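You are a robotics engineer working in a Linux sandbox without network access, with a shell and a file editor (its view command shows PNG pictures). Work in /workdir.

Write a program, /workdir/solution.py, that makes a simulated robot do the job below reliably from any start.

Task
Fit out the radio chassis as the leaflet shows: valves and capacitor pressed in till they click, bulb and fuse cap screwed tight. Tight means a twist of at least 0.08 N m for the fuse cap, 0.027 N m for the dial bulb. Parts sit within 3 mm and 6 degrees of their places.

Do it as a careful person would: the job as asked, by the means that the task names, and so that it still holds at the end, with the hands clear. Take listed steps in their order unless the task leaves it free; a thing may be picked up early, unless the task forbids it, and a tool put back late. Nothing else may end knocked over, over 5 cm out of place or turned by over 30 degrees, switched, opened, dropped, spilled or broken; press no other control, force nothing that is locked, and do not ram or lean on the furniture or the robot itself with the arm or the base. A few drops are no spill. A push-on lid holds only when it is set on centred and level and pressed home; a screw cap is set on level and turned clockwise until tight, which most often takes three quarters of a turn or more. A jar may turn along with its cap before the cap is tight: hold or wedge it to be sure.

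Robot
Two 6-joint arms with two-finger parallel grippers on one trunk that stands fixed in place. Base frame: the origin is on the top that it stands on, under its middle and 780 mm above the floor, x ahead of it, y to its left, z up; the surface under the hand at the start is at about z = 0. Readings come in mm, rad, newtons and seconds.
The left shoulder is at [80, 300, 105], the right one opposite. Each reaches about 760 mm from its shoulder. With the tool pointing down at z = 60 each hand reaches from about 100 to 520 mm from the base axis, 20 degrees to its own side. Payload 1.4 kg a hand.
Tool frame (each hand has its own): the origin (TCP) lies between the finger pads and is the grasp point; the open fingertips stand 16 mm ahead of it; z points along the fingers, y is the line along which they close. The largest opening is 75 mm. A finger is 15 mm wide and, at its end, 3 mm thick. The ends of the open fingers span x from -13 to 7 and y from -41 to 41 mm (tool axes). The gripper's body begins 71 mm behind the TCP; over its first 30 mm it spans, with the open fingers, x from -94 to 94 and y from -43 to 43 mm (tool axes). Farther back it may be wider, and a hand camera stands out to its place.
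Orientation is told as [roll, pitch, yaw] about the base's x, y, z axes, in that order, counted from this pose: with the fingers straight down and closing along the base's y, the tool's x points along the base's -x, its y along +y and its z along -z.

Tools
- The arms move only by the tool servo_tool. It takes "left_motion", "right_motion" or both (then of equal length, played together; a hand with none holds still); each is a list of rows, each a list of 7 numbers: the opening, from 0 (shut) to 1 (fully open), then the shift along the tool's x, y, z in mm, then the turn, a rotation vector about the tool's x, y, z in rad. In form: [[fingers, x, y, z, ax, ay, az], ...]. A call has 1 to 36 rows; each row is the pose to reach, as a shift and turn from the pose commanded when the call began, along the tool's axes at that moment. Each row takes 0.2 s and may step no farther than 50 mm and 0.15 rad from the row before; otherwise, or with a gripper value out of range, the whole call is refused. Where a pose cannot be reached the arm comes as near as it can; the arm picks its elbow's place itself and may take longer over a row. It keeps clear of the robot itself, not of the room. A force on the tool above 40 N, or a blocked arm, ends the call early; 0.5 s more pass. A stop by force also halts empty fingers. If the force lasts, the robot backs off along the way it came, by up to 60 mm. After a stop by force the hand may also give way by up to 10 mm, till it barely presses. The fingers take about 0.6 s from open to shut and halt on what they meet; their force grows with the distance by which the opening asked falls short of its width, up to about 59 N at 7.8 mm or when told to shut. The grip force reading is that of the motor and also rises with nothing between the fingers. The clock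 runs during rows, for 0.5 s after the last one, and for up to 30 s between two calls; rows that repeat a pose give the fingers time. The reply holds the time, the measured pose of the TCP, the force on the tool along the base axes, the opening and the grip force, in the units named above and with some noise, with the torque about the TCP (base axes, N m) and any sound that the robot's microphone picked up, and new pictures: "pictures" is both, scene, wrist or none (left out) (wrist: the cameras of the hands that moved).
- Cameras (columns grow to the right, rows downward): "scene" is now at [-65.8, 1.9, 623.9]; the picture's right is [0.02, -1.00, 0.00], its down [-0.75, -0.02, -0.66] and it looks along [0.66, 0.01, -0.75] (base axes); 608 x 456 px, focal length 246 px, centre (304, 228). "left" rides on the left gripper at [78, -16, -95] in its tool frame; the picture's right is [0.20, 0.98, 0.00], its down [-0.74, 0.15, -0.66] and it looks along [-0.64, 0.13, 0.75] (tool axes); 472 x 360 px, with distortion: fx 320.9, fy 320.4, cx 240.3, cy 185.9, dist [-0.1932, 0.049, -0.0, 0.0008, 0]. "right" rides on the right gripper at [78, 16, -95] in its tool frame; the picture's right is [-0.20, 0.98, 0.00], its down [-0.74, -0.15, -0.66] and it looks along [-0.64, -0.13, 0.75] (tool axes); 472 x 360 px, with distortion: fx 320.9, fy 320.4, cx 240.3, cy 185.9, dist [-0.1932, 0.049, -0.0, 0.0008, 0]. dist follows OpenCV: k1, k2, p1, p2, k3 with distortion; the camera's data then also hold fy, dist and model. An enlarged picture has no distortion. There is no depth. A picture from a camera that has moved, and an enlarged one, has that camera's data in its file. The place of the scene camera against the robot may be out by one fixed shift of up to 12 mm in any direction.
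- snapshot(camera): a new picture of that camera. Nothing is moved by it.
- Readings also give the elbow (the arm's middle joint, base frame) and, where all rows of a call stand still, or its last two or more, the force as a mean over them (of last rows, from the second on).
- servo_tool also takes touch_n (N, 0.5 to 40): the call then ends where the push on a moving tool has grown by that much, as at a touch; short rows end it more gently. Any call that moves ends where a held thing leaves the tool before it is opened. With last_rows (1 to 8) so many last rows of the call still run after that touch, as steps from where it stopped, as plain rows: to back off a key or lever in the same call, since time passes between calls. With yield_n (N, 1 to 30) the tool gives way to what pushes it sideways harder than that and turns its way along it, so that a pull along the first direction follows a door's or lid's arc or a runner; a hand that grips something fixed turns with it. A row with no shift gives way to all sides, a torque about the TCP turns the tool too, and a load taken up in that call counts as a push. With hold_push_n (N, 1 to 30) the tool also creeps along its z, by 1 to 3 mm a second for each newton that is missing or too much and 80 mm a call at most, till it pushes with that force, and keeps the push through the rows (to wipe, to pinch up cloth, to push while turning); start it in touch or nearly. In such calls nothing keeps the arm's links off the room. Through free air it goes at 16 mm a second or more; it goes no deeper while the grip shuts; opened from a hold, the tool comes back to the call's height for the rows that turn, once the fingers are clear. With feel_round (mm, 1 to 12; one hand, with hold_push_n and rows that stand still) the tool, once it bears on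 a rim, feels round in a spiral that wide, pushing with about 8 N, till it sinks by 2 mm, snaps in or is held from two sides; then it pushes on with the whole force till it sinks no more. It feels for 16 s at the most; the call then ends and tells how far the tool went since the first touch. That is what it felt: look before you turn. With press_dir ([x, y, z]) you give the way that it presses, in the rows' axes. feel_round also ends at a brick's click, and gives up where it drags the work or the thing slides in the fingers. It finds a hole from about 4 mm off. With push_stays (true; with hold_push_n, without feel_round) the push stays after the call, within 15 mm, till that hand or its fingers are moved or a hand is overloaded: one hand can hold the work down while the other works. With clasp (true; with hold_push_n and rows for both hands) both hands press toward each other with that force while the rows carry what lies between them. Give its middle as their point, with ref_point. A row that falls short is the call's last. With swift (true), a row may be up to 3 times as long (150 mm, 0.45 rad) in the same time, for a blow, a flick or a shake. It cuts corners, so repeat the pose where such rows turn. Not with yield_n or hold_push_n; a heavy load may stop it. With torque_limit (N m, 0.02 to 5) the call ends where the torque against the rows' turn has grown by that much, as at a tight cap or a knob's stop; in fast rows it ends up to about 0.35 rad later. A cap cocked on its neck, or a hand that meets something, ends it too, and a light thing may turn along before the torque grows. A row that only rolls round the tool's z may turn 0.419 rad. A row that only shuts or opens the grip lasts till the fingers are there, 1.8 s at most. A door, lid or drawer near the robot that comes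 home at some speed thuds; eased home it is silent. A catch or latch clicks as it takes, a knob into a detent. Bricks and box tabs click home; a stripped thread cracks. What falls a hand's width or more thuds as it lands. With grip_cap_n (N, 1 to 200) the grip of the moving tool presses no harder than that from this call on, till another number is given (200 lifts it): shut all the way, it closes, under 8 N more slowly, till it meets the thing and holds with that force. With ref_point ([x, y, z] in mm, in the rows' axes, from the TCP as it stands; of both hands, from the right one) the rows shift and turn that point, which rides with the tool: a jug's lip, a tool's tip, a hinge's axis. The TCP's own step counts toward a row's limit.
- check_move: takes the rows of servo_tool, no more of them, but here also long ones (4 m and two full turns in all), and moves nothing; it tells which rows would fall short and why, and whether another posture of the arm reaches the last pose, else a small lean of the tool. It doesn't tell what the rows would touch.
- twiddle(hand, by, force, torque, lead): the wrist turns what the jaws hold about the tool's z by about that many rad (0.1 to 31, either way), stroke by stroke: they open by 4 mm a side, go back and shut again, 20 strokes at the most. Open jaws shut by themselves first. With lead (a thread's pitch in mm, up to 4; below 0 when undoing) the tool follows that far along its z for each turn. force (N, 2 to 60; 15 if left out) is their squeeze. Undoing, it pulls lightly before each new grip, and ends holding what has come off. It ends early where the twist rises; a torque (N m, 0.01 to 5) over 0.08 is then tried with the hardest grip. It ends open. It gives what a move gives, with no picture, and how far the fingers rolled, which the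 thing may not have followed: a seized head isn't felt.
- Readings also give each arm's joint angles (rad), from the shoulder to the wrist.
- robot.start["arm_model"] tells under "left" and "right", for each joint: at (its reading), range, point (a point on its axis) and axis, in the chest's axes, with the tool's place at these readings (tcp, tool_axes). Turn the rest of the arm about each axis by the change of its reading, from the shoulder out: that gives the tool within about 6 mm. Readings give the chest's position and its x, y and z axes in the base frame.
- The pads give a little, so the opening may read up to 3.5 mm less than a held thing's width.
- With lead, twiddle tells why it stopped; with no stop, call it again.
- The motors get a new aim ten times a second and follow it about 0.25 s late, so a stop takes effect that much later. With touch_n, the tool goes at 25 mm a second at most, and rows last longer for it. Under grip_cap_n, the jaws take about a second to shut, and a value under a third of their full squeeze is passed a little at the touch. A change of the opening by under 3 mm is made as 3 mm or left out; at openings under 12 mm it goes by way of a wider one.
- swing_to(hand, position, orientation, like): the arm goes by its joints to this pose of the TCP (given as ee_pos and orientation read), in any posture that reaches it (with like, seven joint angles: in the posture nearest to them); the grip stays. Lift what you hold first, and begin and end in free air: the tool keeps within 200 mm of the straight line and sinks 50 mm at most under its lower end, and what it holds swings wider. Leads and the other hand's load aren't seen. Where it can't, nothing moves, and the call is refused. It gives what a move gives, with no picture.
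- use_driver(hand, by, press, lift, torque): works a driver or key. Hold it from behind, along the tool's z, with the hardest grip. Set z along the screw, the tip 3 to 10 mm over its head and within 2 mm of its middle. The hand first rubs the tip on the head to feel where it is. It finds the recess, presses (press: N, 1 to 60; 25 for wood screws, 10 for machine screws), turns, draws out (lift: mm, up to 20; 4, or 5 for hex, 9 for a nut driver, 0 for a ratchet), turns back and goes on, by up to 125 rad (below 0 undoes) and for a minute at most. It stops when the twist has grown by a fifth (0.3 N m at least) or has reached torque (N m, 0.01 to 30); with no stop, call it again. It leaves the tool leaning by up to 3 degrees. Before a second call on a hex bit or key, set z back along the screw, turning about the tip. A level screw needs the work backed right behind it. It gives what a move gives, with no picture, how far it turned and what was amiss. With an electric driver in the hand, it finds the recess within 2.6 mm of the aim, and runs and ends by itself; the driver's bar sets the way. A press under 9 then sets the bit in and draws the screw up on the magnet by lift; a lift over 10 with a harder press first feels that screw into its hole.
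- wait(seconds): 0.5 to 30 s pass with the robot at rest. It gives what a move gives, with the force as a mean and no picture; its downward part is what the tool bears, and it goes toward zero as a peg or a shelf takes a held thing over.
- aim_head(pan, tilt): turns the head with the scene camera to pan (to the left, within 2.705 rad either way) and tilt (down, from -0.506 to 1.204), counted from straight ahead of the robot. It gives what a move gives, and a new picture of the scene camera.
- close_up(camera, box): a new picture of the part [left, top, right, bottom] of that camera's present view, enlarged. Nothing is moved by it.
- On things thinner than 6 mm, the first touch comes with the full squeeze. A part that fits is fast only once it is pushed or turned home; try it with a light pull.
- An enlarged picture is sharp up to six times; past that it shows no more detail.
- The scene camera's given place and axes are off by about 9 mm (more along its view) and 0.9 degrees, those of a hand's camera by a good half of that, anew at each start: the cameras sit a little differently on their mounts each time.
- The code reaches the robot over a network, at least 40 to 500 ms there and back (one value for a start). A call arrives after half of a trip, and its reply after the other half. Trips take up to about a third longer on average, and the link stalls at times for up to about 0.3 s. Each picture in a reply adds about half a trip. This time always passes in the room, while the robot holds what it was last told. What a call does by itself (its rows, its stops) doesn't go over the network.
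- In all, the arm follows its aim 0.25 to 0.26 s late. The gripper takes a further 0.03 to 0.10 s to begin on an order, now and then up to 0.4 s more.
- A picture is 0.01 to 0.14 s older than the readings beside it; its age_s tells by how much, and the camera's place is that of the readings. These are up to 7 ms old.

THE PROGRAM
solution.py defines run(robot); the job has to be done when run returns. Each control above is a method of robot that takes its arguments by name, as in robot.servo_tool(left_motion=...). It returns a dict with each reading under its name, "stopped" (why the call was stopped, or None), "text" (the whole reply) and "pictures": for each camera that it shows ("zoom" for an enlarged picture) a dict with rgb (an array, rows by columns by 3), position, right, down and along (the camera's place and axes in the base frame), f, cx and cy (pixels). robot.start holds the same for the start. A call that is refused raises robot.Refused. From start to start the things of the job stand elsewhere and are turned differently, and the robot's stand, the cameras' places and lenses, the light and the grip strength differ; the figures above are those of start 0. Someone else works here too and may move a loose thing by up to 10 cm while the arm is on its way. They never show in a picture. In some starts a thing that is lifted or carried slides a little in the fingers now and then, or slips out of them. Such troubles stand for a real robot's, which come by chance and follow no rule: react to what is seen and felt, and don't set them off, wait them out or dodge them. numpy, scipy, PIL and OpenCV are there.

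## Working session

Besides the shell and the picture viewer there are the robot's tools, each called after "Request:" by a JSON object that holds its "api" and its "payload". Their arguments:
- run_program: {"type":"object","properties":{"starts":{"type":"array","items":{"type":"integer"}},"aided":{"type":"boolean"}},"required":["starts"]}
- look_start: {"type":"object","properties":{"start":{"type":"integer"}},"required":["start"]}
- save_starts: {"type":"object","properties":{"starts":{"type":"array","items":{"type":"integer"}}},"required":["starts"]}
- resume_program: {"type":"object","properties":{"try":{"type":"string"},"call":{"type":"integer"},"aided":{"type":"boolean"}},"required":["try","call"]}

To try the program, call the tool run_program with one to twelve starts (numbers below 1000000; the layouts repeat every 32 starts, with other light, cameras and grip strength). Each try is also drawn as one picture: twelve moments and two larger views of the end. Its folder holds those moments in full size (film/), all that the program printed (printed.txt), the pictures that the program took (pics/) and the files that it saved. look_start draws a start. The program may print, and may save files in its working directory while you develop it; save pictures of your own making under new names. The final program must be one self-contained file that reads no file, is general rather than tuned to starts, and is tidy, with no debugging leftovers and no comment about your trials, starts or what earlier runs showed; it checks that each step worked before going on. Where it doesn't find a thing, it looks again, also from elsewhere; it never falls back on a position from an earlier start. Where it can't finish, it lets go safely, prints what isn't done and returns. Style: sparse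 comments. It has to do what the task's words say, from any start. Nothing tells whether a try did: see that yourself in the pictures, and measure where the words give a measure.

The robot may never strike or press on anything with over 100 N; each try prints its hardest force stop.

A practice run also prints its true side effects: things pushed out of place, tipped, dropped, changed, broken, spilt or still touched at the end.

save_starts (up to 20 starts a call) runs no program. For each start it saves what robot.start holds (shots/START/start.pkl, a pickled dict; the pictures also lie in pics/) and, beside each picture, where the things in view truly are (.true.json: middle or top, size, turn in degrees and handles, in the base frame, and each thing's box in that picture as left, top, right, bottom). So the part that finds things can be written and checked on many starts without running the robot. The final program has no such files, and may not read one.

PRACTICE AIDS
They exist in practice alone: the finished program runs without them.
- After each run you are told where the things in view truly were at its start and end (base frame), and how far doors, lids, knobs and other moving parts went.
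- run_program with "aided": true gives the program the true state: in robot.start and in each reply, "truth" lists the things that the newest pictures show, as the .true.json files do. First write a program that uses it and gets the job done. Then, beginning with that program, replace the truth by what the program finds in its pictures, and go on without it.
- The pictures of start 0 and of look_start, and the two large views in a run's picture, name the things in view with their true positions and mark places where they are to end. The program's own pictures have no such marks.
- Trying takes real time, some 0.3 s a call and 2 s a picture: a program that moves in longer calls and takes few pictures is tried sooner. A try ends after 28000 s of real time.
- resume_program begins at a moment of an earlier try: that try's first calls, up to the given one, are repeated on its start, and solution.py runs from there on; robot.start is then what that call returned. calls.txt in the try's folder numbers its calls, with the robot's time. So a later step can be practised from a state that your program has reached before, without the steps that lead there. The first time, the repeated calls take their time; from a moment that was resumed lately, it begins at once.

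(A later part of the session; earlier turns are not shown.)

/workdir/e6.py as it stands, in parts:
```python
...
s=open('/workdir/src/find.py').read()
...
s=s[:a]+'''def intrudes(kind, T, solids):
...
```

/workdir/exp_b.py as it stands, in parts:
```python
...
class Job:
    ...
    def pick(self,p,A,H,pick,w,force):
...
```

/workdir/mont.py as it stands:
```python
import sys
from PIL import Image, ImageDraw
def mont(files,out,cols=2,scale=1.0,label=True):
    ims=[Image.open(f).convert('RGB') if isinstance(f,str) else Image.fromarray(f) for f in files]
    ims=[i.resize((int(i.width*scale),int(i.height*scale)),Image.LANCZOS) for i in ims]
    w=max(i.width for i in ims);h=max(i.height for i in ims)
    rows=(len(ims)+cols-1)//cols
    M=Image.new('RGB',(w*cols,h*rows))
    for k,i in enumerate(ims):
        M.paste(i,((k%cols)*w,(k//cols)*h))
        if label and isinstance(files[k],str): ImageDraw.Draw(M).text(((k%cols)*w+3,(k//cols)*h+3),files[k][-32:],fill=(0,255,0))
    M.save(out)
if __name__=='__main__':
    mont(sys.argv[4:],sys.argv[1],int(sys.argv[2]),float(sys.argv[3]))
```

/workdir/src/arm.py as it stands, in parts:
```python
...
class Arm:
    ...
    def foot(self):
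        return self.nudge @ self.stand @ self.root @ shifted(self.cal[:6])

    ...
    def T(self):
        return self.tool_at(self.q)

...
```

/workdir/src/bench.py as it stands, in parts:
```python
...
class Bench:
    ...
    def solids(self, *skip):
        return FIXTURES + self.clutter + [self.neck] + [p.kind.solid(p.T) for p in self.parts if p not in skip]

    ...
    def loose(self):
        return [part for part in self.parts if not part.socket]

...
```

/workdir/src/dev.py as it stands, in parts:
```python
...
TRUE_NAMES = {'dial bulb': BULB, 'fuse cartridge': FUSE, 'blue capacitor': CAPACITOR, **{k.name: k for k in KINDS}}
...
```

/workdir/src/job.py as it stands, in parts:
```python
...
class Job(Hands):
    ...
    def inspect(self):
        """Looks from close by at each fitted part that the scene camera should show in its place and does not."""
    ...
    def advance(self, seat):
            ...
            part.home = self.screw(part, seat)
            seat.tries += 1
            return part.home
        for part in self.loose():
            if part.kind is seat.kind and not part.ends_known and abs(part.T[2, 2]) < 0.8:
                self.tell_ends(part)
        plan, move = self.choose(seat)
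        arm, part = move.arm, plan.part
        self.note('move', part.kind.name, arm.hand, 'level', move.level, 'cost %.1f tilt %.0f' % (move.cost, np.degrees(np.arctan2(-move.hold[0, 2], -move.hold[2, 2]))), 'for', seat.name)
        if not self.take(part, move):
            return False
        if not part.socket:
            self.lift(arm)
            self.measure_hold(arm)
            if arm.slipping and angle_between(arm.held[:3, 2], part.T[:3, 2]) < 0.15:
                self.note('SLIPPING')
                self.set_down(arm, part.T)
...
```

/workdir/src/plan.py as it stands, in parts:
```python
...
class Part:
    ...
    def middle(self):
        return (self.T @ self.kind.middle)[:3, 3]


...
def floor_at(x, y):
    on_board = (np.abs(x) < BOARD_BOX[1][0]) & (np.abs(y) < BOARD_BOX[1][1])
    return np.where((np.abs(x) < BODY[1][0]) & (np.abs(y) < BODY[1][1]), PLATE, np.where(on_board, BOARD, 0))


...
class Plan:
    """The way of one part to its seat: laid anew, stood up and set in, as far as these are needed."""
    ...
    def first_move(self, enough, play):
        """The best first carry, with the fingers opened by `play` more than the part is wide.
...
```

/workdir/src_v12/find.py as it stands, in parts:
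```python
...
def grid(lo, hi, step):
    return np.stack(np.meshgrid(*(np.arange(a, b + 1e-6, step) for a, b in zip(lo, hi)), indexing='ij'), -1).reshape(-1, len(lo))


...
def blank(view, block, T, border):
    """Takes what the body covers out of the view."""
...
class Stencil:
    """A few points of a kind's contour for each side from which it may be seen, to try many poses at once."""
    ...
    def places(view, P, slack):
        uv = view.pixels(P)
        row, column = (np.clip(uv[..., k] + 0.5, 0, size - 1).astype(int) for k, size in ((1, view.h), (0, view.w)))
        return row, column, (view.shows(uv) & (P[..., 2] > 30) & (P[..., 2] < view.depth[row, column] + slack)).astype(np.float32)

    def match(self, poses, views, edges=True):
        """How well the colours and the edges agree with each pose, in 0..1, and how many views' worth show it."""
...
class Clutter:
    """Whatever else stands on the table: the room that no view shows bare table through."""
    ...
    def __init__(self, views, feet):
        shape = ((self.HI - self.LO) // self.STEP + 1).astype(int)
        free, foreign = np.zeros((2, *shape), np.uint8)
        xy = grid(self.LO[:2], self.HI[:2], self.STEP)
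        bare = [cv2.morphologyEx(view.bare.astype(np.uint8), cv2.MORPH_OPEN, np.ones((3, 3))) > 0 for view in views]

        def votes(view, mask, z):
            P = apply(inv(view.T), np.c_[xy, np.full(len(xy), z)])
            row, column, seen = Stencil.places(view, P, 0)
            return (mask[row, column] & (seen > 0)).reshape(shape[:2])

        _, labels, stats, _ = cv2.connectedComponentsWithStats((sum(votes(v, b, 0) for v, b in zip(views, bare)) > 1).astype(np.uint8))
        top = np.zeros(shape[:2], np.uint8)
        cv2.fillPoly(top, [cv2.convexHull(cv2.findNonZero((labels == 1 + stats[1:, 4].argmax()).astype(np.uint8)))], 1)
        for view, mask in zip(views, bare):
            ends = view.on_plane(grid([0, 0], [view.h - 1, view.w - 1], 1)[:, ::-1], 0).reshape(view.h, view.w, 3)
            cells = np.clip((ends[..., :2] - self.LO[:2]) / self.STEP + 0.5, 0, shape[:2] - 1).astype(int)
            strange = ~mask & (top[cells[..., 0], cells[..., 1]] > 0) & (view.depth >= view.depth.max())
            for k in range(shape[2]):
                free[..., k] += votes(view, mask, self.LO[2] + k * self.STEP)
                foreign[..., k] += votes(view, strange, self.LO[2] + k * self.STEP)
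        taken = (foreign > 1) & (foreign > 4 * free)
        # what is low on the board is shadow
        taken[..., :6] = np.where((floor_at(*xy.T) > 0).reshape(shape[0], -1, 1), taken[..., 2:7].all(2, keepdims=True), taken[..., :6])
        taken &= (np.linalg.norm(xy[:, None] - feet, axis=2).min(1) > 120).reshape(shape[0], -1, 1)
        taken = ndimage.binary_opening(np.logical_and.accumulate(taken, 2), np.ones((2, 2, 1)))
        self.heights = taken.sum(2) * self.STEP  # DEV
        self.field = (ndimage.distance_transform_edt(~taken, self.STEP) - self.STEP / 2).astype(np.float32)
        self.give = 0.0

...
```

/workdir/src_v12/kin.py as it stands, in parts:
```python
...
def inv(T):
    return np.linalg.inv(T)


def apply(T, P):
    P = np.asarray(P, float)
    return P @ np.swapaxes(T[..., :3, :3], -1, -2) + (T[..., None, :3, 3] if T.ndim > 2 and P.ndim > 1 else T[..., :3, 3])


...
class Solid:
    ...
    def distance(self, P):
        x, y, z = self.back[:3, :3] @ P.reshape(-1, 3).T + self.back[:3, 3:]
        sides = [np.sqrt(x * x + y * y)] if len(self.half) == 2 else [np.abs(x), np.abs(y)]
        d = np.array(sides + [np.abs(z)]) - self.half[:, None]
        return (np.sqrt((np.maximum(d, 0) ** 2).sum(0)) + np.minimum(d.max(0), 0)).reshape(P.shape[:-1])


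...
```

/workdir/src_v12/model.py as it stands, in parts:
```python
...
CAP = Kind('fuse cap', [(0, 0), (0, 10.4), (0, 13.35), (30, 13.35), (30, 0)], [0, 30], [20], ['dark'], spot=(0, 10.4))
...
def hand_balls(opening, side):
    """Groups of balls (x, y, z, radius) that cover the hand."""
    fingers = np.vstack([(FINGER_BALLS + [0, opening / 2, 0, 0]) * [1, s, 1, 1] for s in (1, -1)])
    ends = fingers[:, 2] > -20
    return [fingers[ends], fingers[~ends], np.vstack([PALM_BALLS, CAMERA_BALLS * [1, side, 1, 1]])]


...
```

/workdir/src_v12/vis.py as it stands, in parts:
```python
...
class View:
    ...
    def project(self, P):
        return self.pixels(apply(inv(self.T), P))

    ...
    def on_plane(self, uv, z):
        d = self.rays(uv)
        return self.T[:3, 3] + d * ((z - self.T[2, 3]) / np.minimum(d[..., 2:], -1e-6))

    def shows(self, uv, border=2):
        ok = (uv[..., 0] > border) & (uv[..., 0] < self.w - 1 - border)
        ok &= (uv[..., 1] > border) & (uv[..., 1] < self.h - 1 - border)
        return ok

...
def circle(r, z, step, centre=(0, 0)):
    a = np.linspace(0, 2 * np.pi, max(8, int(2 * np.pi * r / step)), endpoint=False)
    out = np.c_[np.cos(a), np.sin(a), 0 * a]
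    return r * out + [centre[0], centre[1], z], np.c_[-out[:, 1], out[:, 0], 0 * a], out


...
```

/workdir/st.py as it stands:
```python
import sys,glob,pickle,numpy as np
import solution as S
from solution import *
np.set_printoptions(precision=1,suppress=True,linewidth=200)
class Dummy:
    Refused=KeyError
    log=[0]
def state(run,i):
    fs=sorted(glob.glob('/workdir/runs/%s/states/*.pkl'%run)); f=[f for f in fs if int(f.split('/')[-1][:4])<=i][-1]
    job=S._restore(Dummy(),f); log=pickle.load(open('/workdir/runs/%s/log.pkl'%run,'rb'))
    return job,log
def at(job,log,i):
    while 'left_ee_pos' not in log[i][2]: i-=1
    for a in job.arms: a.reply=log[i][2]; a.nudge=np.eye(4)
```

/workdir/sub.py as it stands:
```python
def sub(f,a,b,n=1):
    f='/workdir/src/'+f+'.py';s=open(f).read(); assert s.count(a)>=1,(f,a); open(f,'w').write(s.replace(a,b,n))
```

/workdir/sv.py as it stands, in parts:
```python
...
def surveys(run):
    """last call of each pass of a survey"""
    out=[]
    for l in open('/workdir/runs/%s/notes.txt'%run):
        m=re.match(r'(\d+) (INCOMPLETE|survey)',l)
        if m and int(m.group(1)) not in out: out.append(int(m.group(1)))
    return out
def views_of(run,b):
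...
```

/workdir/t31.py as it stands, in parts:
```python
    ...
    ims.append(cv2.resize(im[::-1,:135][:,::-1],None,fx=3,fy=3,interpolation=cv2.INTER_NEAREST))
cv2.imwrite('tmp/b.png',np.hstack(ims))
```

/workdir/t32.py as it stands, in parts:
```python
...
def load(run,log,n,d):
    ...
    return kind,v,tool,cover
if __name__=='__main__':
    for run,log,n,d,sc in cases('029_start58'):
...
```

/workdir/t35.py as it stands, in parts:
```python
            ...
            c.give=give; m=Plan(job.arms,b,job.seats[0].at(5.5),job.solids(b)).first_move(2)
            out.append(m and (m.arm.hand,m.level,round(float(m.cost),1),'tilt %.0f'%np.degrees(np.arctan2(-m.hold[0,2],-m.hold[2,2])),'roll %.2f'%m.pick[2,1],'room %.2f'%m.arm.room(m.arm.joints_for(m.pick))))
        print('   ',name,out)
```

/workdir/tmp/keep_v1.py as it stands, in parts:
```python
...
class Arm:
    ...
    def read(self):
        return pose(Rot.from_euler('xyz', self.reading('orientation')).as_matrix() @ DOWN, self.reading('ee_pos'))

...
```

```bash
cd /workdir; for s in 62 94; do echo == $s; awk '$1>=80 && $1<=175' runs/031_start$s/notes.txt | grep -v 'sight\|flip\|FOOT\|stroke' | cut -c1-125 | head -14; done; echo == 201; grep -n 'move fuse cap' -A7 runs/031_start201/notes.txt | grep -v 'flip\|sight' | cut -c1-130 | head -16; grep -c ' far ' runs/031_*/notes.txt | cut -c10-; grep -h END runs/031_*/notes.txt
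```

```text
== 62
83 survey 14 capacitor 0.14 [  60. -308.   24.] [ 0.7  0.7 -0. ]; large valve 0.06 [ 75. 216.  56.] [0. 0. 1.]; red valve 0.0
85 move bulb right level 2 cost 14.5 tilt 90 for bulb
87 confirm bulb 0.94 70 moved [-3.88  1.49  1.92] 1.37
89 at [1.21 0.4  1.43] | F [7.9, -2.3, 3.3] M [0.1, 0.09, 0.03] o 26.4 g 0  
92 hold 0.85 57 slid [ 3.62 -0.56  1.69] 0.98 | F [0.5, -0.3, -1.5] M [0.09, -0.05, 0.02] o 14.4 g 27  
95 hold 0.89 61 slid [ 0.3   0.12 -0.15] 0.27 | F [-2.3, -8.2, -1.9] M [0.04, -0.04, 0.06] o 14.4 g 26  
98 down [-0.    0.64  3.54] [0.71 0.71 0.  ] | F [1.0, 2.6, 4.6] M [-0.05, -0.02, -0.03] o 14.4 g 26  
100 move bulb left level 1 cost 4.4 tilt 70 for bulb
104 confirm bulb 0.05 60 moved [ 0.96 -0.35 -0.01] 1.65
104 TROUBLE the bulb is not where it was
145 INCOMPLETE 13 [array([-237.99,    0.62,    7.8 ])]
== 94
83 survey 14 capacitor 0.15 [  60. -308.   24.] [ 0.7  0.7 -0. ]; large valve 0.05 [ 75. 216.  56.] [0. 0. 1.]; red valve 0.0
85 move bulb right level 2 cost 14.8 tilt 90 for bulb
87 confirm bulb 0.29 72 moved [-12.14   4.92  11.  ] 161.47
87 TROUBLE the bulb is not where it was
128 survey 14 capacitor 0.15 [  60. -308.   24.] [ 0.7  0.7 -0. ]; large valve 0.04 [ 75. 216.  55.] [-0.  0.  1.]; screening
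130 move bulb right level 1 cost 7.1 tilt 70 for bulb
132 confirm bulb 0.9 62 moved [-3.56 -0.28  1.55] 0.88
134 at [ 0.69 -0.01  2.19] | F [1.0, 0.7, 1.2] M [0.1, 0.03, -0.05] o 26.2 g 0  
137 hold 0.91 46 slid [ 1.88 -0.04  0.11] 0.65 | F [1.2, 0.5, -2.5] M [0.0, -0.01, 0.01] o 14.6 g 22  
140 hold 0.89 48 slid [ 0.36 -0.09  0.1 ] 0.52 | F [2.0, 3.0, 0.7] M [-0.04, 0.01, 0.01] o 14.6 g 21  
143 down [1.31 1.18 0.03] [-0.01 -0.01  1.  ] | F [-1.0, 0.0, 4.0] M [-0.09, 0.06, 0.05] o 14.6 g 22  
145 move bulb right level 0 cost 0.4 tilt 20 for bulb
147 confirm bulb 0.91 73 moved [-1.46  0.21  0.44] 0.11
149 at [ 0.55 -0.46 -0.18] | F [-0.3, -0.1, 1.6] M [-0.05, 0.02, -0.02] o 26.5 g 0  
== 201
99:278 move fuse cap right level 1 cost 9.9 tilt 62 for fuse
100-280 confirm fuse cap 0.87 109 moved [-1.6   4.4   0.71] 0.68
101-282 at [ 1.34 -3.98  5.15] | F [0.6, -5.9, 24.2] M [-2.33, 0.26, 0.04] o 38.0 g 2  
102-285 hold 0.82 57 slid [ 2.99 -0.22  1.94] 0.73 | F [1.3, -1.6, -2.7] M [-0.08, -0.03, 0.03] o 25.6 g 58  
103-288 hold 0.82 62 slid [ 0.07 -0.22  0.78] 2.52 | F [-0.2, 0.0, -2.3] M [0.0, -0.02, 0.01] o 25.6 g 58  
104-291 down [1.68 0.16 1.54] [-0.01 -0.01  1.  ] | F [-1.1, -0.5, 3.9] M [-0.09, 0.09, -0.06] o 25.6 g 58  
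105:293 move fuse cap right level 0 cost 1.0 tilt 20 for fuse
106-295 confirm fuse cap 0.89 95 moved [-0.75 -1.78 -0.86] 0.15
107-295 ends as thought
108-297 at [ 0.87  0.92 -0.81] | F [-2.6, -1.7, -1.6] M [0.01, 0.06, 0.07] o 37.6 g 0  
109-300 hold 0.83 80 slid [-1.13 -0.12  0.12] 1.04 | F [-0.9, 1.0, -1.1] M [0.0, -0.04, -0.04] o 25.6 g 58  
110-302 hold 0.83 78 slid [-0.23 -0.11  0.36] 0.17 | F [-5.6, -1.4, -2.6] M [0.03, -0.01, 0.04] o 25.6 g 58  
112-304 hold 0.83 76 slid [-0.11 -0.06  0.21] 0.06 | F [-5.6, -1.4, -2.6] M [0.03, -0.01, 0.04] o 25.6 g 58  
start200/notes.txt:1
start201/notes.txt:0
start202/notes.txt:5
start203/notes.txt:4
start204/notes.txt:5
start205/notes.txt:4
start62/notes.txt:3
start94/notes.txt:3
838 END t 1464 real 2682 cpu 250 MB 318
875 END t 1557 real 2850 cpu 244 MB 317
895 END t 1651 real 2940 cpu 329 MB 360
893 END t 1607 real 2777 cpu 256 MB 316
902 END t 1535 real 2834 cpu 333 MB 322
896 END t 1558 real 2806 cpu 255 MB 331
930 END t 1685 real 3112 cpu 524 MB 388
891 END t 1861 real 3237 cpu 399 MB 325
```

```bash
cd /workdir && cat > t38.py <<'EOF'
from st import *
import cv2
run,i='031_start201',278
job,log=state(run,i+1); b=[p for p in job.parts if p.kind is CAP][0]; c=job.clutter[0]
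for a in job.arms: a.partner=[]
print(b.middle,b.T[:3,2]*10,b.level,b.ends_known,'give',c.give)
for give,play in ((0,10),(0,7),(6,7),(12,5)):
    c.give=give; m=Plan(job.arms,b,job.seats[2].at(16.5),job.solids(b)).first_move(2,play)
    print(give,play,m and (m.arm.hand,m.level,round(float(m.cost),1),'tilt %.0f'%np.degrees(np.arctan2(-m.hold[0,2],-m.hold[2,2])),'roll %.2f'%m.pick[2,1]))
c.give=0
at(job,log,282); a=job.arms[1]; print(a.T)
h=(c.field<0).sum(2)*5; im=cv2.applyColorMap(np.clip(h*2,0,255).astype(np.uint8),cv2.COLORMAP_TURBO); K=6
im=cv2.resize(im,None,fx=K,fy=K,interpolation=cv2.INTER_NEAREST)
def px(P): return tuple(int(v) for v in (((np.array(P[:2])-c.LO[:2])/5+0.5)*K)[::-1])
for P in [(300,-490),(240,-490),(300,-535),(240,-535),(300,-580),(240,-580)]: cv2.circle(im,px(np.subtract(P,[390.3,-30])),9,(255,255,255),1)
for g in hand_balls(38,-1):
    for P,r in zip(apply(a.T,g[:,:3]),g[:,3]):
        if P[2]-r<62: cv2.circle(im,px(P),int(r*K/5),(0,0,255) if P[2]-r<52 else (0,255,255),1)
cv2.imwrite('tmp/b.png',im[80:420,50:520][::-1,::-1])
print([h[int((x-390.3-c.LO[0])/5+.5),int((y+30-c.LO[1])/5+.5)] for x,y in [(300,-490),(240,-490),(300,-535),(240,-535),(300,-580)]])
print([ (o['name'],o['centre'],o['size']) for l in log[40:84] for o in l[2].get('truth') or [] if 'batt' in o['name']][:3])
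print(set(o['name'] for l in log[:84] for o in l[2].get('truth') or []))
EOF
./py t38.py; ./py mont.py tmp/a.png 2 1 tmp/b.png runs/031_start201/d0280_confirm.jpg
```

```text
[ -84.  -404.4   13.9] [  0.2 -10.    0.4] 3 False give 0
0 10 ('right', 1, 8.1, 'tilt 62', 'roll -0.04')
0 7 ('right', 1, 9.0, 'tilt 62', 'roll -0.04')
6 7 ('right', 1, 6.3, 'tilt 62', 'roll 0.13')
12 5 ('right', 1, 6.0, 'tilt 62', 'roll 0.13')
[[  -0.1    1.     0.1  -82.9]
 [   0.9    0.     0.4 -416.2]
 [   0.4    0.2   -0.9   26.9]
 [   0.     0.     0.     1. ]]
[np.int64(55), np.int64(60), np.int64(15), np.int64(60), np.int64(5)]
[('rechargeable battery', [300.0, -490.0, 25.0], [26.0, 26.0, 50.0]), ('rechargeable battery', [300.0, -490.0, 25.0], [26.0, 26.0, 50.0]), ('rechargeable battery', [300.0, -490.0, 25.0], [26.0, 26.0, 50.0])]
{'copper coil', 'large valve', 'red valve', 'fuse cartridge', 'silver coil', 'blue capacitor', 'dial bulb', 'battery', 'coin counter switch', 'small valve', 'rechargeable battery', 'screening can', 'radio chassis', 'fuse cap', 'number wheel', 'radio board'}
```

View /workdir/tmp/a.png

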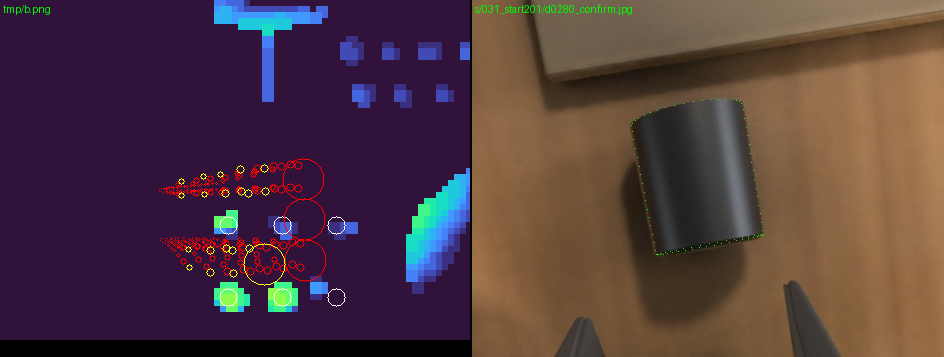

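```bash
cd /workdir && sed -n '/^def prepared/,/^def blank/p' src/find.py | head -60; cat > t39.py <<'EOF'
from sv import *
run=sys.argv[1]; b=surveys(run)[0]
job,log,views=views_of(run,b); cy=job._cy if hasattr(job,'_cy') else [o['centre'][1] for o in log[0][2]['truth'] if o['name']=='radio chassis'][0]
B=[np.array([x-390.3,y,0]) for x in (240,300) for y in (-460,-505,-550)]
tiles=[]
for v in views:
    uv=v.project(np.array([P+[0,0,z] for P in B for z in (0,50)]))
    if v.shows(uv).mean()<0.3 or (apply(inv(v.T),B[0])[2]<20): continue
    c=uv.mean(0); r=max(np.ptp(uv,axis=0))*0.7
    M=np.array([[1,0,r-c[0]],[0,1,r-c[1]]])*120/r
    im=cv2.warpAffine(v.rgb[...,::-1].copy(),M,(240,240)); m=cv2.warpAffine(v.bare.astype(np.uint8)*255,M,(240,240))
    m=np.dstack([m]*3)
    for a,b2 in zip(uv[::2],uv[1::2]):
        cv2.line(m,*(tuple((M@np.r_[p,1]).astype(int).tolist()) for p in (a,b2)),(0,0,255),1)
    cv2.putText(im,str(v.call),(2,12),0,0.4,(0,255,0))
    tiles.append(np.vstack([im,m]))
cv2.imwrite('tmp/a.png',np.hstack(tiles)); print(len(tiles))
EOF
./py t39.py 031_start201
```

```text
def prepared(views):
    hue = board_hue(views)
    return [prepare(view, hue) for view in views]


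def blank(view, block, T, border):
7
```

View /workdir/tmp/a.png

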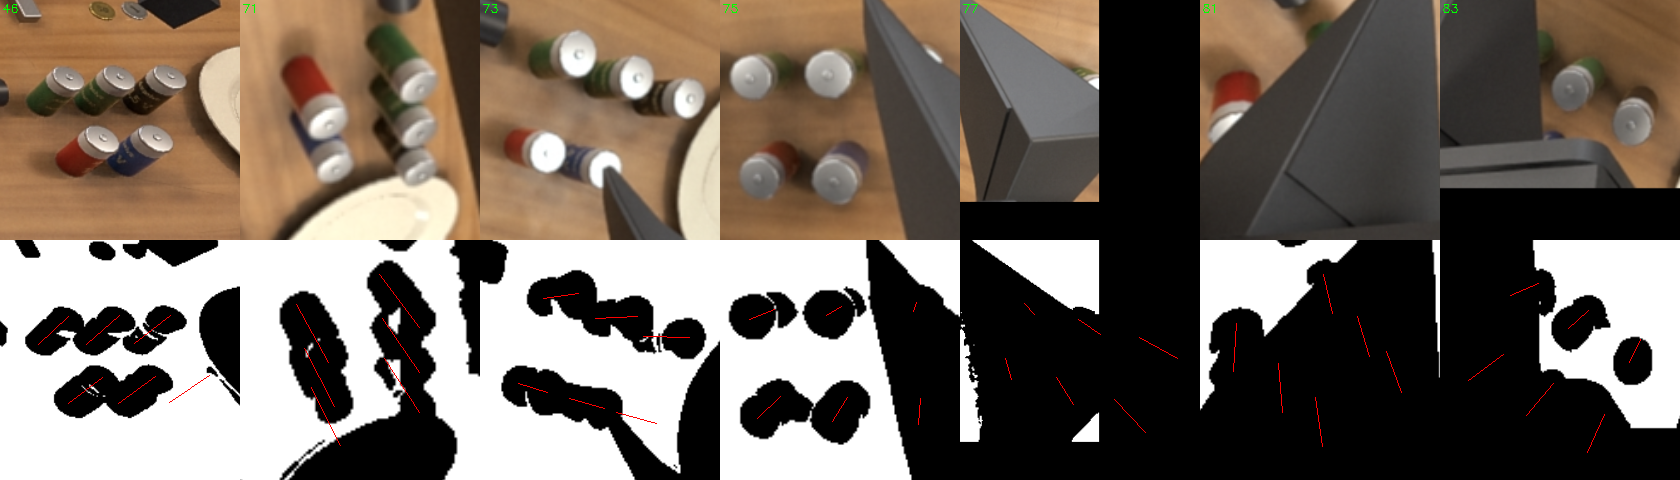

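```bash
cd /workdir && sed -n '1,/^def prepared/p' src/find.py | head -80
```

```text
# ---------------------------------------------------------------- finding the parts

AREA = ([-280, -520], [230, 520])
LEAST_MERIT = -0.13


def grid(lo, hi, step):
    return np.stack(np.meshgrid(*(np.arange(a, b + 1e-6, step) for a, b in zip(lo, hi)), indexing='ij'), -1).reshape(-1, len(lo))


def board_hue(views):
    """The board's colour in these views of one camera; all other colours are told against it."""
    P = grid([-110, -370, BOARD], [110, 370, BOARD], 8)
    found = []
    for view in views:
        uv = view.project(P)
        seen = view.shows(uv) & ~hidden(P, view.T[:3, 3], view.covers + FURNITURE, 3)
        found.append(view.lookup(view.hues(), uv[seen]))
    return np.median(np.vstack(found), 0)


def prepare(view, hue):
    """Sorts the pixels by colour, and notes how far the view reaches at each."""
    hues = view.hues() - hue.astype(np.float32)
    warmth, redness = hues[..., 1], hues[..., 2]
    maps = [np.min([np.minimum(hues[..., k] - lo, hi - hues[..., k]) / soft for k, ((lo, hi), soft) in
                    enumerate(zip(ranges, (0.3, 0.08, 0.08)))], 0) for ranges in COLOURS.values()]
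    view.colours = np.stack([(255 * np.clip(m + 0.5, 0, 1)).astype(np.uint8) for m in maps], -1)
    view.bare = (warmth > -0.09) & (warmth < 0.55) & (np.abs(redness + 0.15 * warmth) < 0.11) & (hues[..., 0] > -1.0)
    rays = view.rays(grid([0.5, 0.5], [view.h, view.w], 2)[:, ::-1]) * view.f / 0.55
    share = np.ones(len(rays))
    for block, T in FURNITURE:
        share = np.minimum(share, block.entry(apply(inv(T), view.T[:3, 3]), rays @ T[:3, :3], 2))
    view.depth = cv2.resize((share * view.f / 0.55).reshape(-1, (view.w + 1) // 2).astype(np.int16), (view.w, view.h),
                            interpolation=cv2.INTER_NEAREST)
    for block, T in view.covers:
        blank(view, block, T, 5)
    return view


def prepared(views):
```

```bash
cd /workdir && cat > t40.py <<'EOF'
from sv import *
import gzip
runs=sorted(r.split('/')[1] for r in glob.glob('runs/0*_start*/states') if int(r[5:8]) in (24,25,26,29,31))[int(sys.argv[1])::2]
for run in runs:
    out='tmp/cl_%s.pkl'%run
    if S._os.path.exists(out): continue
    try:
        b=surveys(run)[0]; job,log,views=views_of(run,b)
        for v in views:
            for p in job.parts: blank(v,p.kind.block,p.T,1)
            v.tone=v.colours=None; v.cache={}; v.rgb=None
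        pickle.dump((views,np.array([a.foot[:2,3] for a in job.arms]),[(p.kind.name,p.T) for p in job.parts]),gzip.open(out,'wb',1))
    except Exception as e: print(run,repr(e))
EOF
(timeout 570 ./py t40.py 0 & timeout 570 ./py t40.py 1; wait); ls tmp/cl_* | wc -l; sed -n '/^def blank/,/^class Stencil/p' src/find.py; grep -n -A9 'def places' src/find.py
```

```text
48
def blank(view, block, T, border):
    """Takes what the body covers out of the view."""
    P = apply(inv(view.T) @ T, block.points)
    if P[:, 2].max() > 20:
        outline = [cv2.convexHull(np.round(view.pixels(np.maximum(P, [-np.inf, -np.inf, 5]))).astype(np.int32))]
        cv2.fillPoly(view.depth, outline, 0)
        cv2.polylines(view.depth, outline, True, 0, 2 * border)


class Stencil:
113:    def places(view, P, slack):
114-        uv = view.pixels(P)
115-        row, column = (np.clip(uv[..., k] + 0.5, 0, size - 1).astype(int) for k, size in ((1, view.h), (0, view.w)))
116-        return row, column, (view.shows(uv) & (P[..., 2] > 30) & (P[..., 2] < view.depth[row, column] + slack)).astype(np.float32)
117-
118-    def match(self, poses, views, edges=True):
119-        """How well the colours and the edges agree with each pose, in 0..1, and how many views' worth show it."""
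120-        sums, middles = np.zeros((4, len(poses))), apply(poses, self.kind.middle[:3, 3])
121-        for view in views:
122-            P = apply(inv(view.T), middles)
```

```bash
cd /workdir && cat > t41.py <<'EOF'
from st import *
import gzip,cv2,collections
LO,HI,STEP=Clutter.LO,Clutter.HI,5.0
shape=((HI-LO)//STEP+1).astype(int); xy=grid(LO[:2],HI[:2],STEP)
def counts(views,masks):
    res={k:np.zeros((2,*shape),np.uint8) for k in masks}
    def pl(view,z):
        r,c,s=Stencil.places(view,apply(inv(view.T),np.c_[xy,np.full(len(xy),z)]),0); return r,c,s>0
    b0=[cv2.morphologyEx(v.bare.astype(np.uint8),cv2.MORPH_OPEN,np.ones((3,3)))>0 for v in views]
    tot=0
    for v,b in zip(views,b0): r,c,s=pl(v,0); tot=tot+(b[r,c]&s).reshape(shape[:2])
    _,labels,stats,_=cv2.connectedComponentsWithStats((tot>1).astype(np.uint8)); top=np.zeros(shape[:2],np.uint8)
    cv2.fillPoly(top,[cv2.convexHull(cv2.findNonZero((labels==1+stats[1:,4].argmax()).astype(np.uint8)))],1)
    for v,b in zip(views,b0):
        ends=v.on_plane(grid([0,0],[v.h-1,v.w-1],1)[:,::-1],0).reshape(v.h,v.w,3)
        cells=np.clip((ends[...,:2]-LO[:2])/STEP+0.5,0,shape[:2]-1).astype(int); on=(top[cells[...,0],cells[...,1]]>0)&(v.depth>=v.depth.max())
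        ms={k:f(v.bare.astype(np.uint8),b) for k,f in masks.items()}
        for z in range(shape[2]):
            r,c,s=pl(v,LO[2]+z*STEP); o=on[r,c]&s
            for k,(fr,st) in ms.items():
                res[k][0][...,z]+=(fr[r,c]&s).reshape(shape[:2]); res[k][1][...,z]+=(st[r,c]&o).reshape(shape[:2])
    return res
def op(m,n): return cv2.morphologyEx(m,cv2.MORPH_OPEN,np.ones((n,n)))
def er(m,n): return cv2.erode(m,np.ones((n,n)))
masks={'o3':lambda m,b:(b,~b),'o7':lambda m,b:(op(m,7)>0,op(m,7)==0),'o7f':lambda m,b:(op(m,7)>0,~b),'e5f':lambda m,b:(er(m,5)>0,~b),'e7f':lambda m,b:(er(m,7)>0,~b),'e9f':lambda m,b:(er(m,9)>0,~b)}
if __name__=='__main__':
  for f in sorted(glob.glob('tmp/cl_0*.pkl'))[int(sys.argv[1])::2]:
    views,feet,parts=pickle.load(gzip.open(f,'rb'))
    pickle.dump((counts(views,masks),feet,parts),gzip.open(f.replace('cl_','cn_'),'wb',1))
EOF
cat > t42.py <<'EOF'
from t41 import *
B=[np.array([x-390.3,y,0]) for x,y in [(240,-460),(300,-460),(240,-505),(300,-505),(300,-550)]]
ring=np.vstack([circle(11,48,6)[0],[[0,0,48]]])
def taken_of(free,foreign,feet,ratio,close):
    t=(foreign>1)&(foreign>ratio*free.astype(int))
    t[...,:6]=np.where((floor_at(*xy.T)>0).reshape(shape[0],-1,1),t[...,2:7].all(2,keepdims=True),t[...,:6])
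    t&=(np.linalg.norm(xy[:,None]-feet,axis=2).min(1)>120).reshape(shape[0],-1,1)
    if close==0: t=np.logical_and.accumulate(t,2)
    else:
        k=np.ones((3,3),bool) if close==1 else ndimage.generate_binary_structure(2,1)
        for z in range(1,shape[2]): t[...,z]&=ndimage.binary_dilation(t[...,z-1],k)
    return ndimage.binary_opening(t,np.ones((2,2,1)))
tab=collections.defaultdict(list)
for f in sorted(glob.glob('tmp/cn_0*.pkl')):
    res,feet,parts=pickle.load(gzip.open(f,'rb'))
    for k,(free,foreign) in res.items():
        for ratio,close in ((4,0),(4,2),(2,0)):
            t=taken_of(free,foreign,feet,ratio,close); P=np.argwhere(t)*STEP+LO
            near=P[(P[:,1]<-400)&(P[:,0]<-30)]
            d=[np.linalg.norm((b+ring)[:,None]-near,axis=2).min(1).max()-2.5 for b in B]
            dp=[np.linalg.norm(P-(T@S.TRUE_NAMES[n].middle)[:3,3],axis=1).min() for n,T in parts]
            tab[k,ratio,close].append(d+[len(P),(np.abs(P[:,1])<400).sum(),sum(x<35 for x in dp),t[...,14].sum()])
for k,v in tab.items():
    v=np.array(v); print(k,'bat>6: %s >12: %s'%((v[:,:5]>6).sum(0),(v[:,:5]>12).sum(0)),'vol %.0f mid %.0f nearparts %.2f high %.0f'%tuple(v[:,5:].mean(0)))
EOF
(timeout 500 ./py t41.py 0 & timeout 500 ./py t41.py 1; wait); ls tmp/cn_* | wc -l
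```

```text
40
```

```bash
cd /workdir && time ./py t42.py
```

```text
('o3', 4, 0) bat>6: [ 6 34  2 16 40] >12: [ 1 14  0  5 37] vol 8438 mid 1893 nearparts 0.00 high 92
('o3', 4, 2) bat>6: [0 0 0 0 6] >12: [0 0 0 0 3] vol 14637 mid 2627 nearparts 0.00 high 340
('o3', 2, 0) bat>6: [ 0 17  1  1 40] >12: [ 0  0  0  0 29] vol 11625 mid 2513 nearparts 0.00 high 160
('o7', 4, 0) bat>6: [ 0  1  0  1 37] >12: [0 0 0 0 7] vol 13216 mid 2025 nearparts 0.00 high 280
('o7', 4, 2) bat>6: [0 0 0 0 6] >12: [0 0 0 0 3] vol 16837 mid 2811 nearparts 0.00 high 403
('o7', 2, 0) bat>6: [ 0  0  0  0 21] >12: [0 0 0 0 4] vol 15124 mid 2650 nearparts 0.00 high 314
('o7f', 4, 0) bat>6: [ 0  1  0  1 39] >12: [ 0  0  0  0 19] vol 12770 mid 1984 nearparts 0.00 high 265
('o7f', 4, 2) bat>6: [0 0 0 0 6] >12: [0 0 0 0 3] vol 16531 mid 2753 nearparts 0.00 high 396
('o7f', 2, 0) bat>6: [ 0  1  0  0 35] >12: [ 0  0  0  0 15] vol 14412 mid 2625 nearparts 0.00 high 291
('e5f', 4, 0) bat>6: [ 0  6  0  0 37] >12: [ 0  0  0  0 17] vol 15357 mid 2951 nearparts 0.00 high 302
('e5f', 4, 2) bat>6: [0 0 0 0 6] >12: [0 0 0 0 3] vol 19788 mid 3902 nearparts 0.00 high 458
('e5f', 2, 0) bat>6: [ 0  2  0  0 30] >12: [ 0  0  0  0 14] vol 16876 mid 3715 nearparts 0.00 high 331
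('e7f', 4, 0) bat>6: [ 0  1  0  0 30] >12: [ 0  0  0  0 12] vol 16895 mid 3554 nearparts 0.00 high 336
('e7f', 4, 2) bat>6: [0 0 0 0 6] >12: [0 0 0 0 3] vol 21755 mid 4639 nearparts 0.00 high 497
('e7f', 2, 0) bat>6: [ 0  1  0  0 28] >12: [ 0  0  0  0 12] vol 18165 mid 4256 nearparts 0.00 high 367
('e9f', 4, 0) bat>6: [ 0  1  0  0 29] >12: [ 0  0  0  0 12] vol 18125 mid 4098 nearparts 0.00 high 368
('e9f', 4, 2) bat>6: [0 0 0 0 6] >12: [0 0 0 0 3] vol 23425 mid 5289 nearparts 0.00 high 553
('e9f', 2, 0) bat>6: [ 0  1  0  0 28] >12: [ 0  0  0  0 12] vol 19181 mid 4704 nearparts 0.00 high 400
real	0m24.809s
user	0m24.698s
sys	0m0.096s
```

```bash
cd /workdir && cp tmp/final_v1.py tmp/keep_v1.py && cat > t43.py <<'EOF'
from t41 import *
exec(open('t42.py').read().split('tab=')[0].split('\n',1)[1])
fs=sorted(glob.glob('tmp/cn_0*.pkl')); print(' '.join(f[7:-4] for f in fs[-12:]))
rows=[]
for f in [fs[3],fs[20],fs[-1]]:
    res,feet,parts=pickle.load(gzip.open(f,'rb')); ims=[]
    for k,ratio,close in (('o3',4,0),('o7',4,0),('o7',4,2)):
        t=taken_of(*res[k],feet,ratio,close); h=(t*(np.arange(shape[2])+1)).max(2)*5
        im=cv2.applyColorMap(np.clip(h*2,0,255).astype(np.uint8),cv2.COLORMAP_TURBO)
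        for n,T in parts: cv2.circle(im,tuple(int(v) for v in (((T@S.TRUE_NAMES[n].middle)[:3,3]-LO)/5)[1::-1]),2,(255,255,255),-1)
        ims.append(cv2.resize(im[::-1,::-1],None,fx=2,fy=2,interpolation=cv2.INTER_NEAREST))
    rows.append(np.hstack(ims))
cv2.imwrite('tmp/a.png',np.vstack(rows))
EOF
./py t43.py
```

```text
029_start52 029_start58 029_start60 029_start62 031_start200 031_start201 031_start202 031_start203 031_start204 031_start205 031_start62 031_start94
```

View /workdir/tmp/a.png

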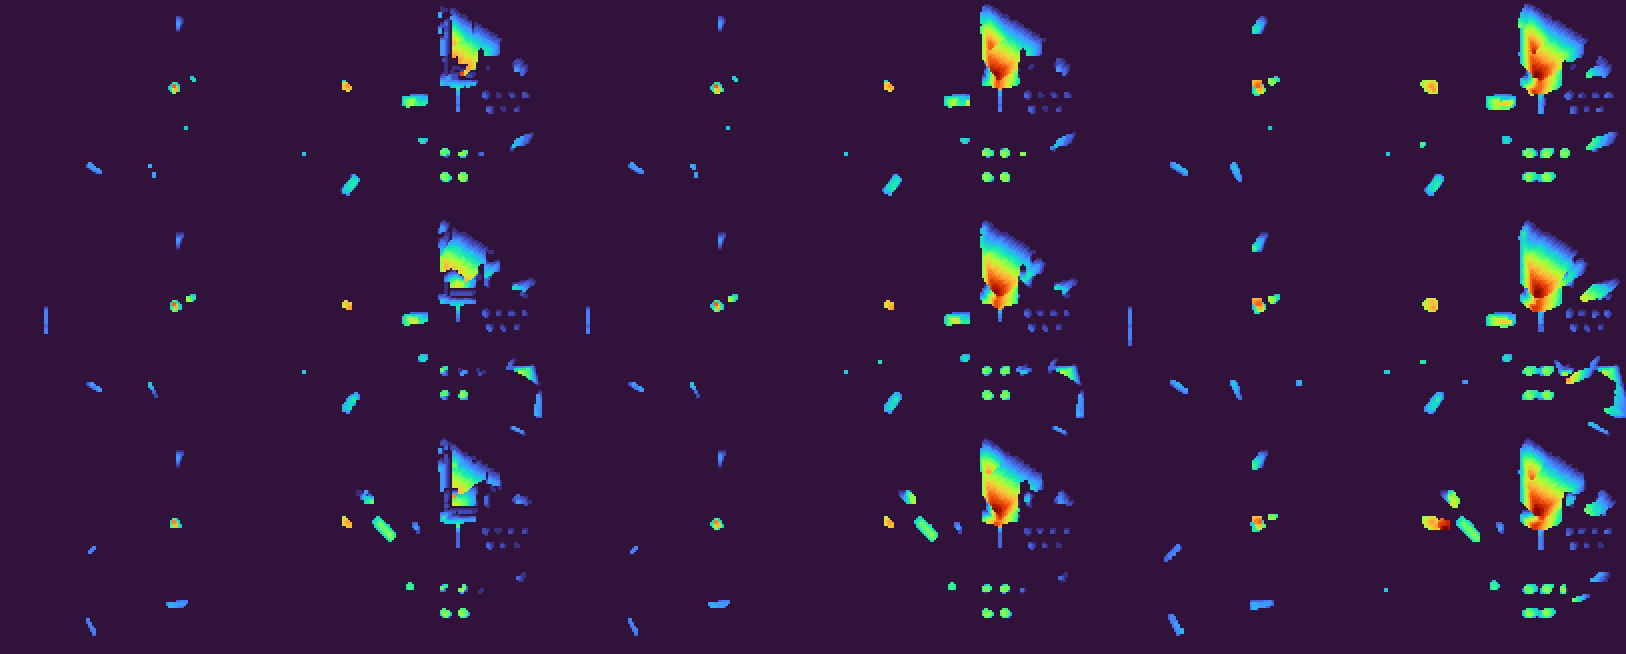

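```bash
cd /workdir && cat > t44.py <<'EOF'
from st import *
import gzip,inspect,time
src=inspect.getsource(S.Clutter); made={}
for n in (3,7):
    env=dict(vars(S)); exec(src.replace('np.ones((3, 3))','np.ones((%d, %d))'%(n,n)),env); made[n]=env['Clutter']
by={}
for f in sorted(glob.glob('tmp/cl_0*.pkl')): by[int(f.split('start')[1][:-4])%32]=f
t0=time.time()
for lay,f in sorted(by.items())[int(sys.argv[1])::2]:
    run=f[7:-4]; first=int(sorted(glob.glob('runs/%s/states/*.pkl'%run))[0].split('/')[-1][:4]); job,log=state(run,first)
    views,feet,_=pickle.load(gzip.open(f,'rb'))
    for v in views:
        for p in job.parts: blank(v,p.kind.block,p.T,1)
    C={n:made[n](views,feet) for n in made}; out=[]
    for a in job.arms: a.partner=[]
    for p in job.loose():
        d=[float(C[n].distance(p.middle[None]+[0,0,40])[0]) for n in C]
        if d[1]>110: continue
        seat=[s for s in job.seats if s.kind is p.kind][0]; r=[]
        for n in C:
            job.clutter=[C[n]]; m=None
            for k,(give,play) in enumerate(((0,10),(0,7),(6,7),(12,5))):
                C[n].give=give; m=Plan(job.arms,p,seat.at(seat.rest),job.solids(p)).first_move(2,play)
                if m: break
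            C[n].give=0; r.append('%s%.0f'%('*'*k,m.cost) if m else 'NONE')
        out.append('%s %s>%s'%(p.kind.name[:6],*r))
    print(lay,run,'; '.join(out),flush=True)
EOF
(./py t44.py 0 > tmp/o0 2>&1 & ./py t44.py 1 > tmp/o1 2>&1; wait); cat tmp/o0 tmp/o1 | sort -n
```

```text
0 026_start128 capaci 4>4
1 024_start97 capaci 7>7
2 025_start98 capaci 4>4; copper 0>0; fuse c 0>0
3 024_start99 capaci 7>7
4 024_start100 bulb 9>9; fuse c 1>1
5 025_start101 fuse c 0>0
6 025_start102 bulb 9>9; fuse c 0>0
7 025_start103 bulb 5>5; copper 0>1
8 031_start200 capaci 8>9; fuse c 0>0; bulb 11>11
9 031_start201 bulb 9>9; fuse c 8>9
10 031_start202 fuse c 0>0
11 031_start203 copper 5>5; fuse c 7>7
12 031_start204 bulb 6>9
13 031_start205 capaci 7>7; fuse c 0>0
14 026_start110 capaci 9>9
15 026_start111 capaci 5>5; fuse c 0>0
20 029_start52 screen 0>1; large  7>7; copper 1>1; fuse c 0>0; bulb 9>9
25 029_start25 fuse c 0>0; bulb 8>8
26 029_start58 capaci 7>7; screen 1>1; large  8>8; fuse c 10>10; small  5>5
28 029_start60 capaci 8>8; bulb 9>9; screen 1>1; large  7>7
30 031_start94 bulb 15>15; fuse c 0>0
```

```bash
cd /workdir && ./py - <<'EOF'
from sub import sub
sub('find','np.ones((3, 3))) > 0 for view in views]','np.ones((7, 7))) > 0 for view in views]')
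EOF
./build.sh; grep -n 'np.ones((7, 7))' src/find.py | cut -c1-60; cat > t45.py <<'EOF'
import pickle,glob,numpy as np,re
E=[]
for d in sorted(glob.glob('runs/0*_start*')):
    if int(d[5:8]) not in (25,26,29,31): continue
    log=pickle.load(open(d+'/log.pkl','rb')); notes=[l.strip() for l in open(d+'/notes.txt')]
    for i,(name,kw,r,_) in enumerate(log):
        if name!='servo_tool' or not isinstance(r,dict) or len(kw)>1: continue
        h='left' if 'left_motion' in kw else 'right'
        M=np.linalg.norm(r[h+'_torque']); F=r[h+'_contact_force']
        if M>0.95 or np.linalg.norm(F)>19:
            mv=[l for l in notes if re.match(r'\d+ move',l) and int(l.split()[0])<=i]; nx=[l for l in notes if re.match(r'\d+ ',l) and int(l.split()[0])>=i]
            E.append((M,d[5:],i,len(kw[h+'_motion']),F,np.round(r[h+'_ee_pos']).tolist(),' '.join(mv[-1].split()[2:6]) if mv else '',' '.join(nx[0].split()[:2]) if nx else ''))
print(len(E))
for e in sorted(E,reverse=True)[:22]: print('%.2f'%e[0],*e[1:])
EOF
./py t45.py
```

```text
269:        bare = [cv2.morphologyEx(view.bare.astype(np.uin
3
2.34 031_start201 282 5 [0.6, -5.9, 24.2] [304.0, -443.0, 23.0] fuse cap right level 282 at
0.47 029_start28 248 5 [-12.5, -4.4, 15.9] [226.0, -425.0, 26.0] fuse cap right level 248 at
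0.37 029_start58 506 7 [2.7, 13.1, 14.7] [441.0, -81.0, 119.0] capacitor right level 0 507 hold
```

```bash
cd /workdir && cp -r src src_v13 && ./py final.py solution.py && cp solution.py tmp/final_v2.py && python3 -m py_compile solution.py && md5sum solution.py && grep -nE 'open\(|pickle|note\(|DEV|truth|/workdir|import ' solution.py; diff tmp/final_v1.py solution.py | grep '^>' | cut -c1-150
```

```text
unused in contour {'eye'}
2162 lines; longest 138 ; over 140: 0
8f9bc332f1e063df77384b9072485877  solution.py
2:import cv2
3:import numpy as np
4:from scipy import ndimage
5:from scipy.optimize import milp
6:from scipy.spatial import ConvexHull
7:from scipy.spatial.transform import Rotation as Rot
>         self.grip, self.clicked, self.fumbles = 1.0, False, 0
>     def slipping(self):
>         """Whether no more than the fingertips are still on the load."""
>         return not 0 < grip_height(self.hold) < self.load.kind.length
> 
>     @property
>             short = twist_of(inv(goals[chunk[-1]]) @ self.read)
>             if np.linalg.norm(short[:3]) > 15 or np.linalg.norm(short[3:]) > 0.1:
>                 self.send([[self.grip, *row] for row in np.linspace(0, short, 8)[1:]])
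>                 raise Trouble('the %s arm has met something' % self.hand)
>     height = grip_height(hold)
> def slipped(hold):
>     """The holds after slides along the part's axis and swings about the pads."""
>     return [shift(6 * UP) @ about(1, swing) @ shift(-6 * UP) @ hold @ shift(way * UP)
>             for way in (-28, -14, 0, 14, 28) for swing in (-0.45, 0, 0.45) if way or swing]
> 
> 
> def grip_height(hold):
>     return apply(inv(hold), [0, 0, 6])[2]
> 
> 
>     return kind.width(grip_height(hold))
> def reach_costs(arm, kind, places, holds, solids, play, rise=30, taking=True):
>         T, free, back = tools[chosen], width + play, 50 if taking else 30
>     def __init__(self, cost, arm, hold, pick, play, level):
>         self.cost, self.arm, self.hold, self.pick, self.play, self.level = cost, arm, hold, pick, play, level
>                     rest = np.minimum(rest, (reach_costs(arm, kind, poses, holds[ok], self.solids, 10)[0] + onward[ok]).min(1) + self.HOP)
>         cost, tools = reach_costs(arm, self.kind, poses, holds, self.solids, 7, 30 if level else self.kind.rise, False)
>     def first_move(self, enough, play):
>         """The best first carry, with the fingers opened by `play` more than the part is wide.
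> 
>         It leads farther from the seat than `enough` only if there is no other."""
>         picks = [[a[0] for a in reach_costs(arm, kind, [T], holds, self.solids, play)] for arm in self.arms]
>                         best = Move(cost.min(), arm, holds[k], tools[k], play, level)
>         bare = [cv2.morphologyEx(view.bare.astype(np.uint8), cv2.MORPH_OPEN, np.ones((7, 7))) > 0 for view in views]
>         self.parts = [other for other in self.parts if other is not part]
>         arm.grip = min(1, (width + move.play + 1) / FULL)
>             self.withdraw(arm, width + move.play + 1)
>         arm.load, arm.hold = part, pinched(kind, inv(arm.T) @ part.T)
>         arm.clicked, arm.fumbles, part.likeness = False, 0, None
>         tool = shift(height * UP) @ arm.T
>         if arm.room(arm.joints_for(tool)) > 0.02:
>             arm.glide(tool)
>         tool, hold, cover = view.T @ inv(arm.lens), pinched(kind, arm.hold), self.cover(part)
>         if share_seen(kind, tool @ arm.hold, view, cover) < 0.08:
>         fit = refind(kind, tool @ hold, view, PLAY, SLIDE, cover, tool[:3, :3])
>         if fit.score < 0.65:
>             fits = [refind(kind, tool @ start, view, PLAY, SLIDE, cover, tool[:3, :3]) for start in slipped(hold)]
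>             far = max(fits, key=lambda fit: fit.evidence)
>             if far.score > fit.score + 0.05 and far.evidence > max(fit.evidence, 0) + 10:
>                 fit = far
>         if fit.score < (0.42 if alike(kind, fit.T, tool @ hold, 5, 0.1) else kind.usual - 0.15):
>             return False
>         arm.hold = inv(tool) @ fit.T
>         return True
>             part.level, goal, put = plan.best_put(arm, hold, [level for level in levels if level or not arm.slipping])
>                 part.T, part.socket, arm.fumbles = arm.held, None, arm.fumbles + 1
>                 if arm.fumbles > 2:
>                     self.forget(part)
>                     self.lower_loads()
>                 else:
>                     self.lift(arm)
>                     self.set_down(arm, self.bring(arm, Plan(self.arms, part, None, self.solids(part)), [1, 2, 3]))
>                     part.level = 3
>             if arm.slipping and angle_between(arm.held[:3, 2], part.T[:3, 2]) < 0.15:
>                 self.set_down(arm, part.T)
>                 return False
>         for give, play in ((0, 10), (0, 7), (6, 7), (12, 5)):
>             options = [(plan, move) for plan in plans if (move := plan.first_move(plan.part.level - 1, play))]
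>                     if Plan(self.arms, part, goal, self.solids(part, *group)).first_move(2, play):
>                             if move := plan.first_move(1, play):
```

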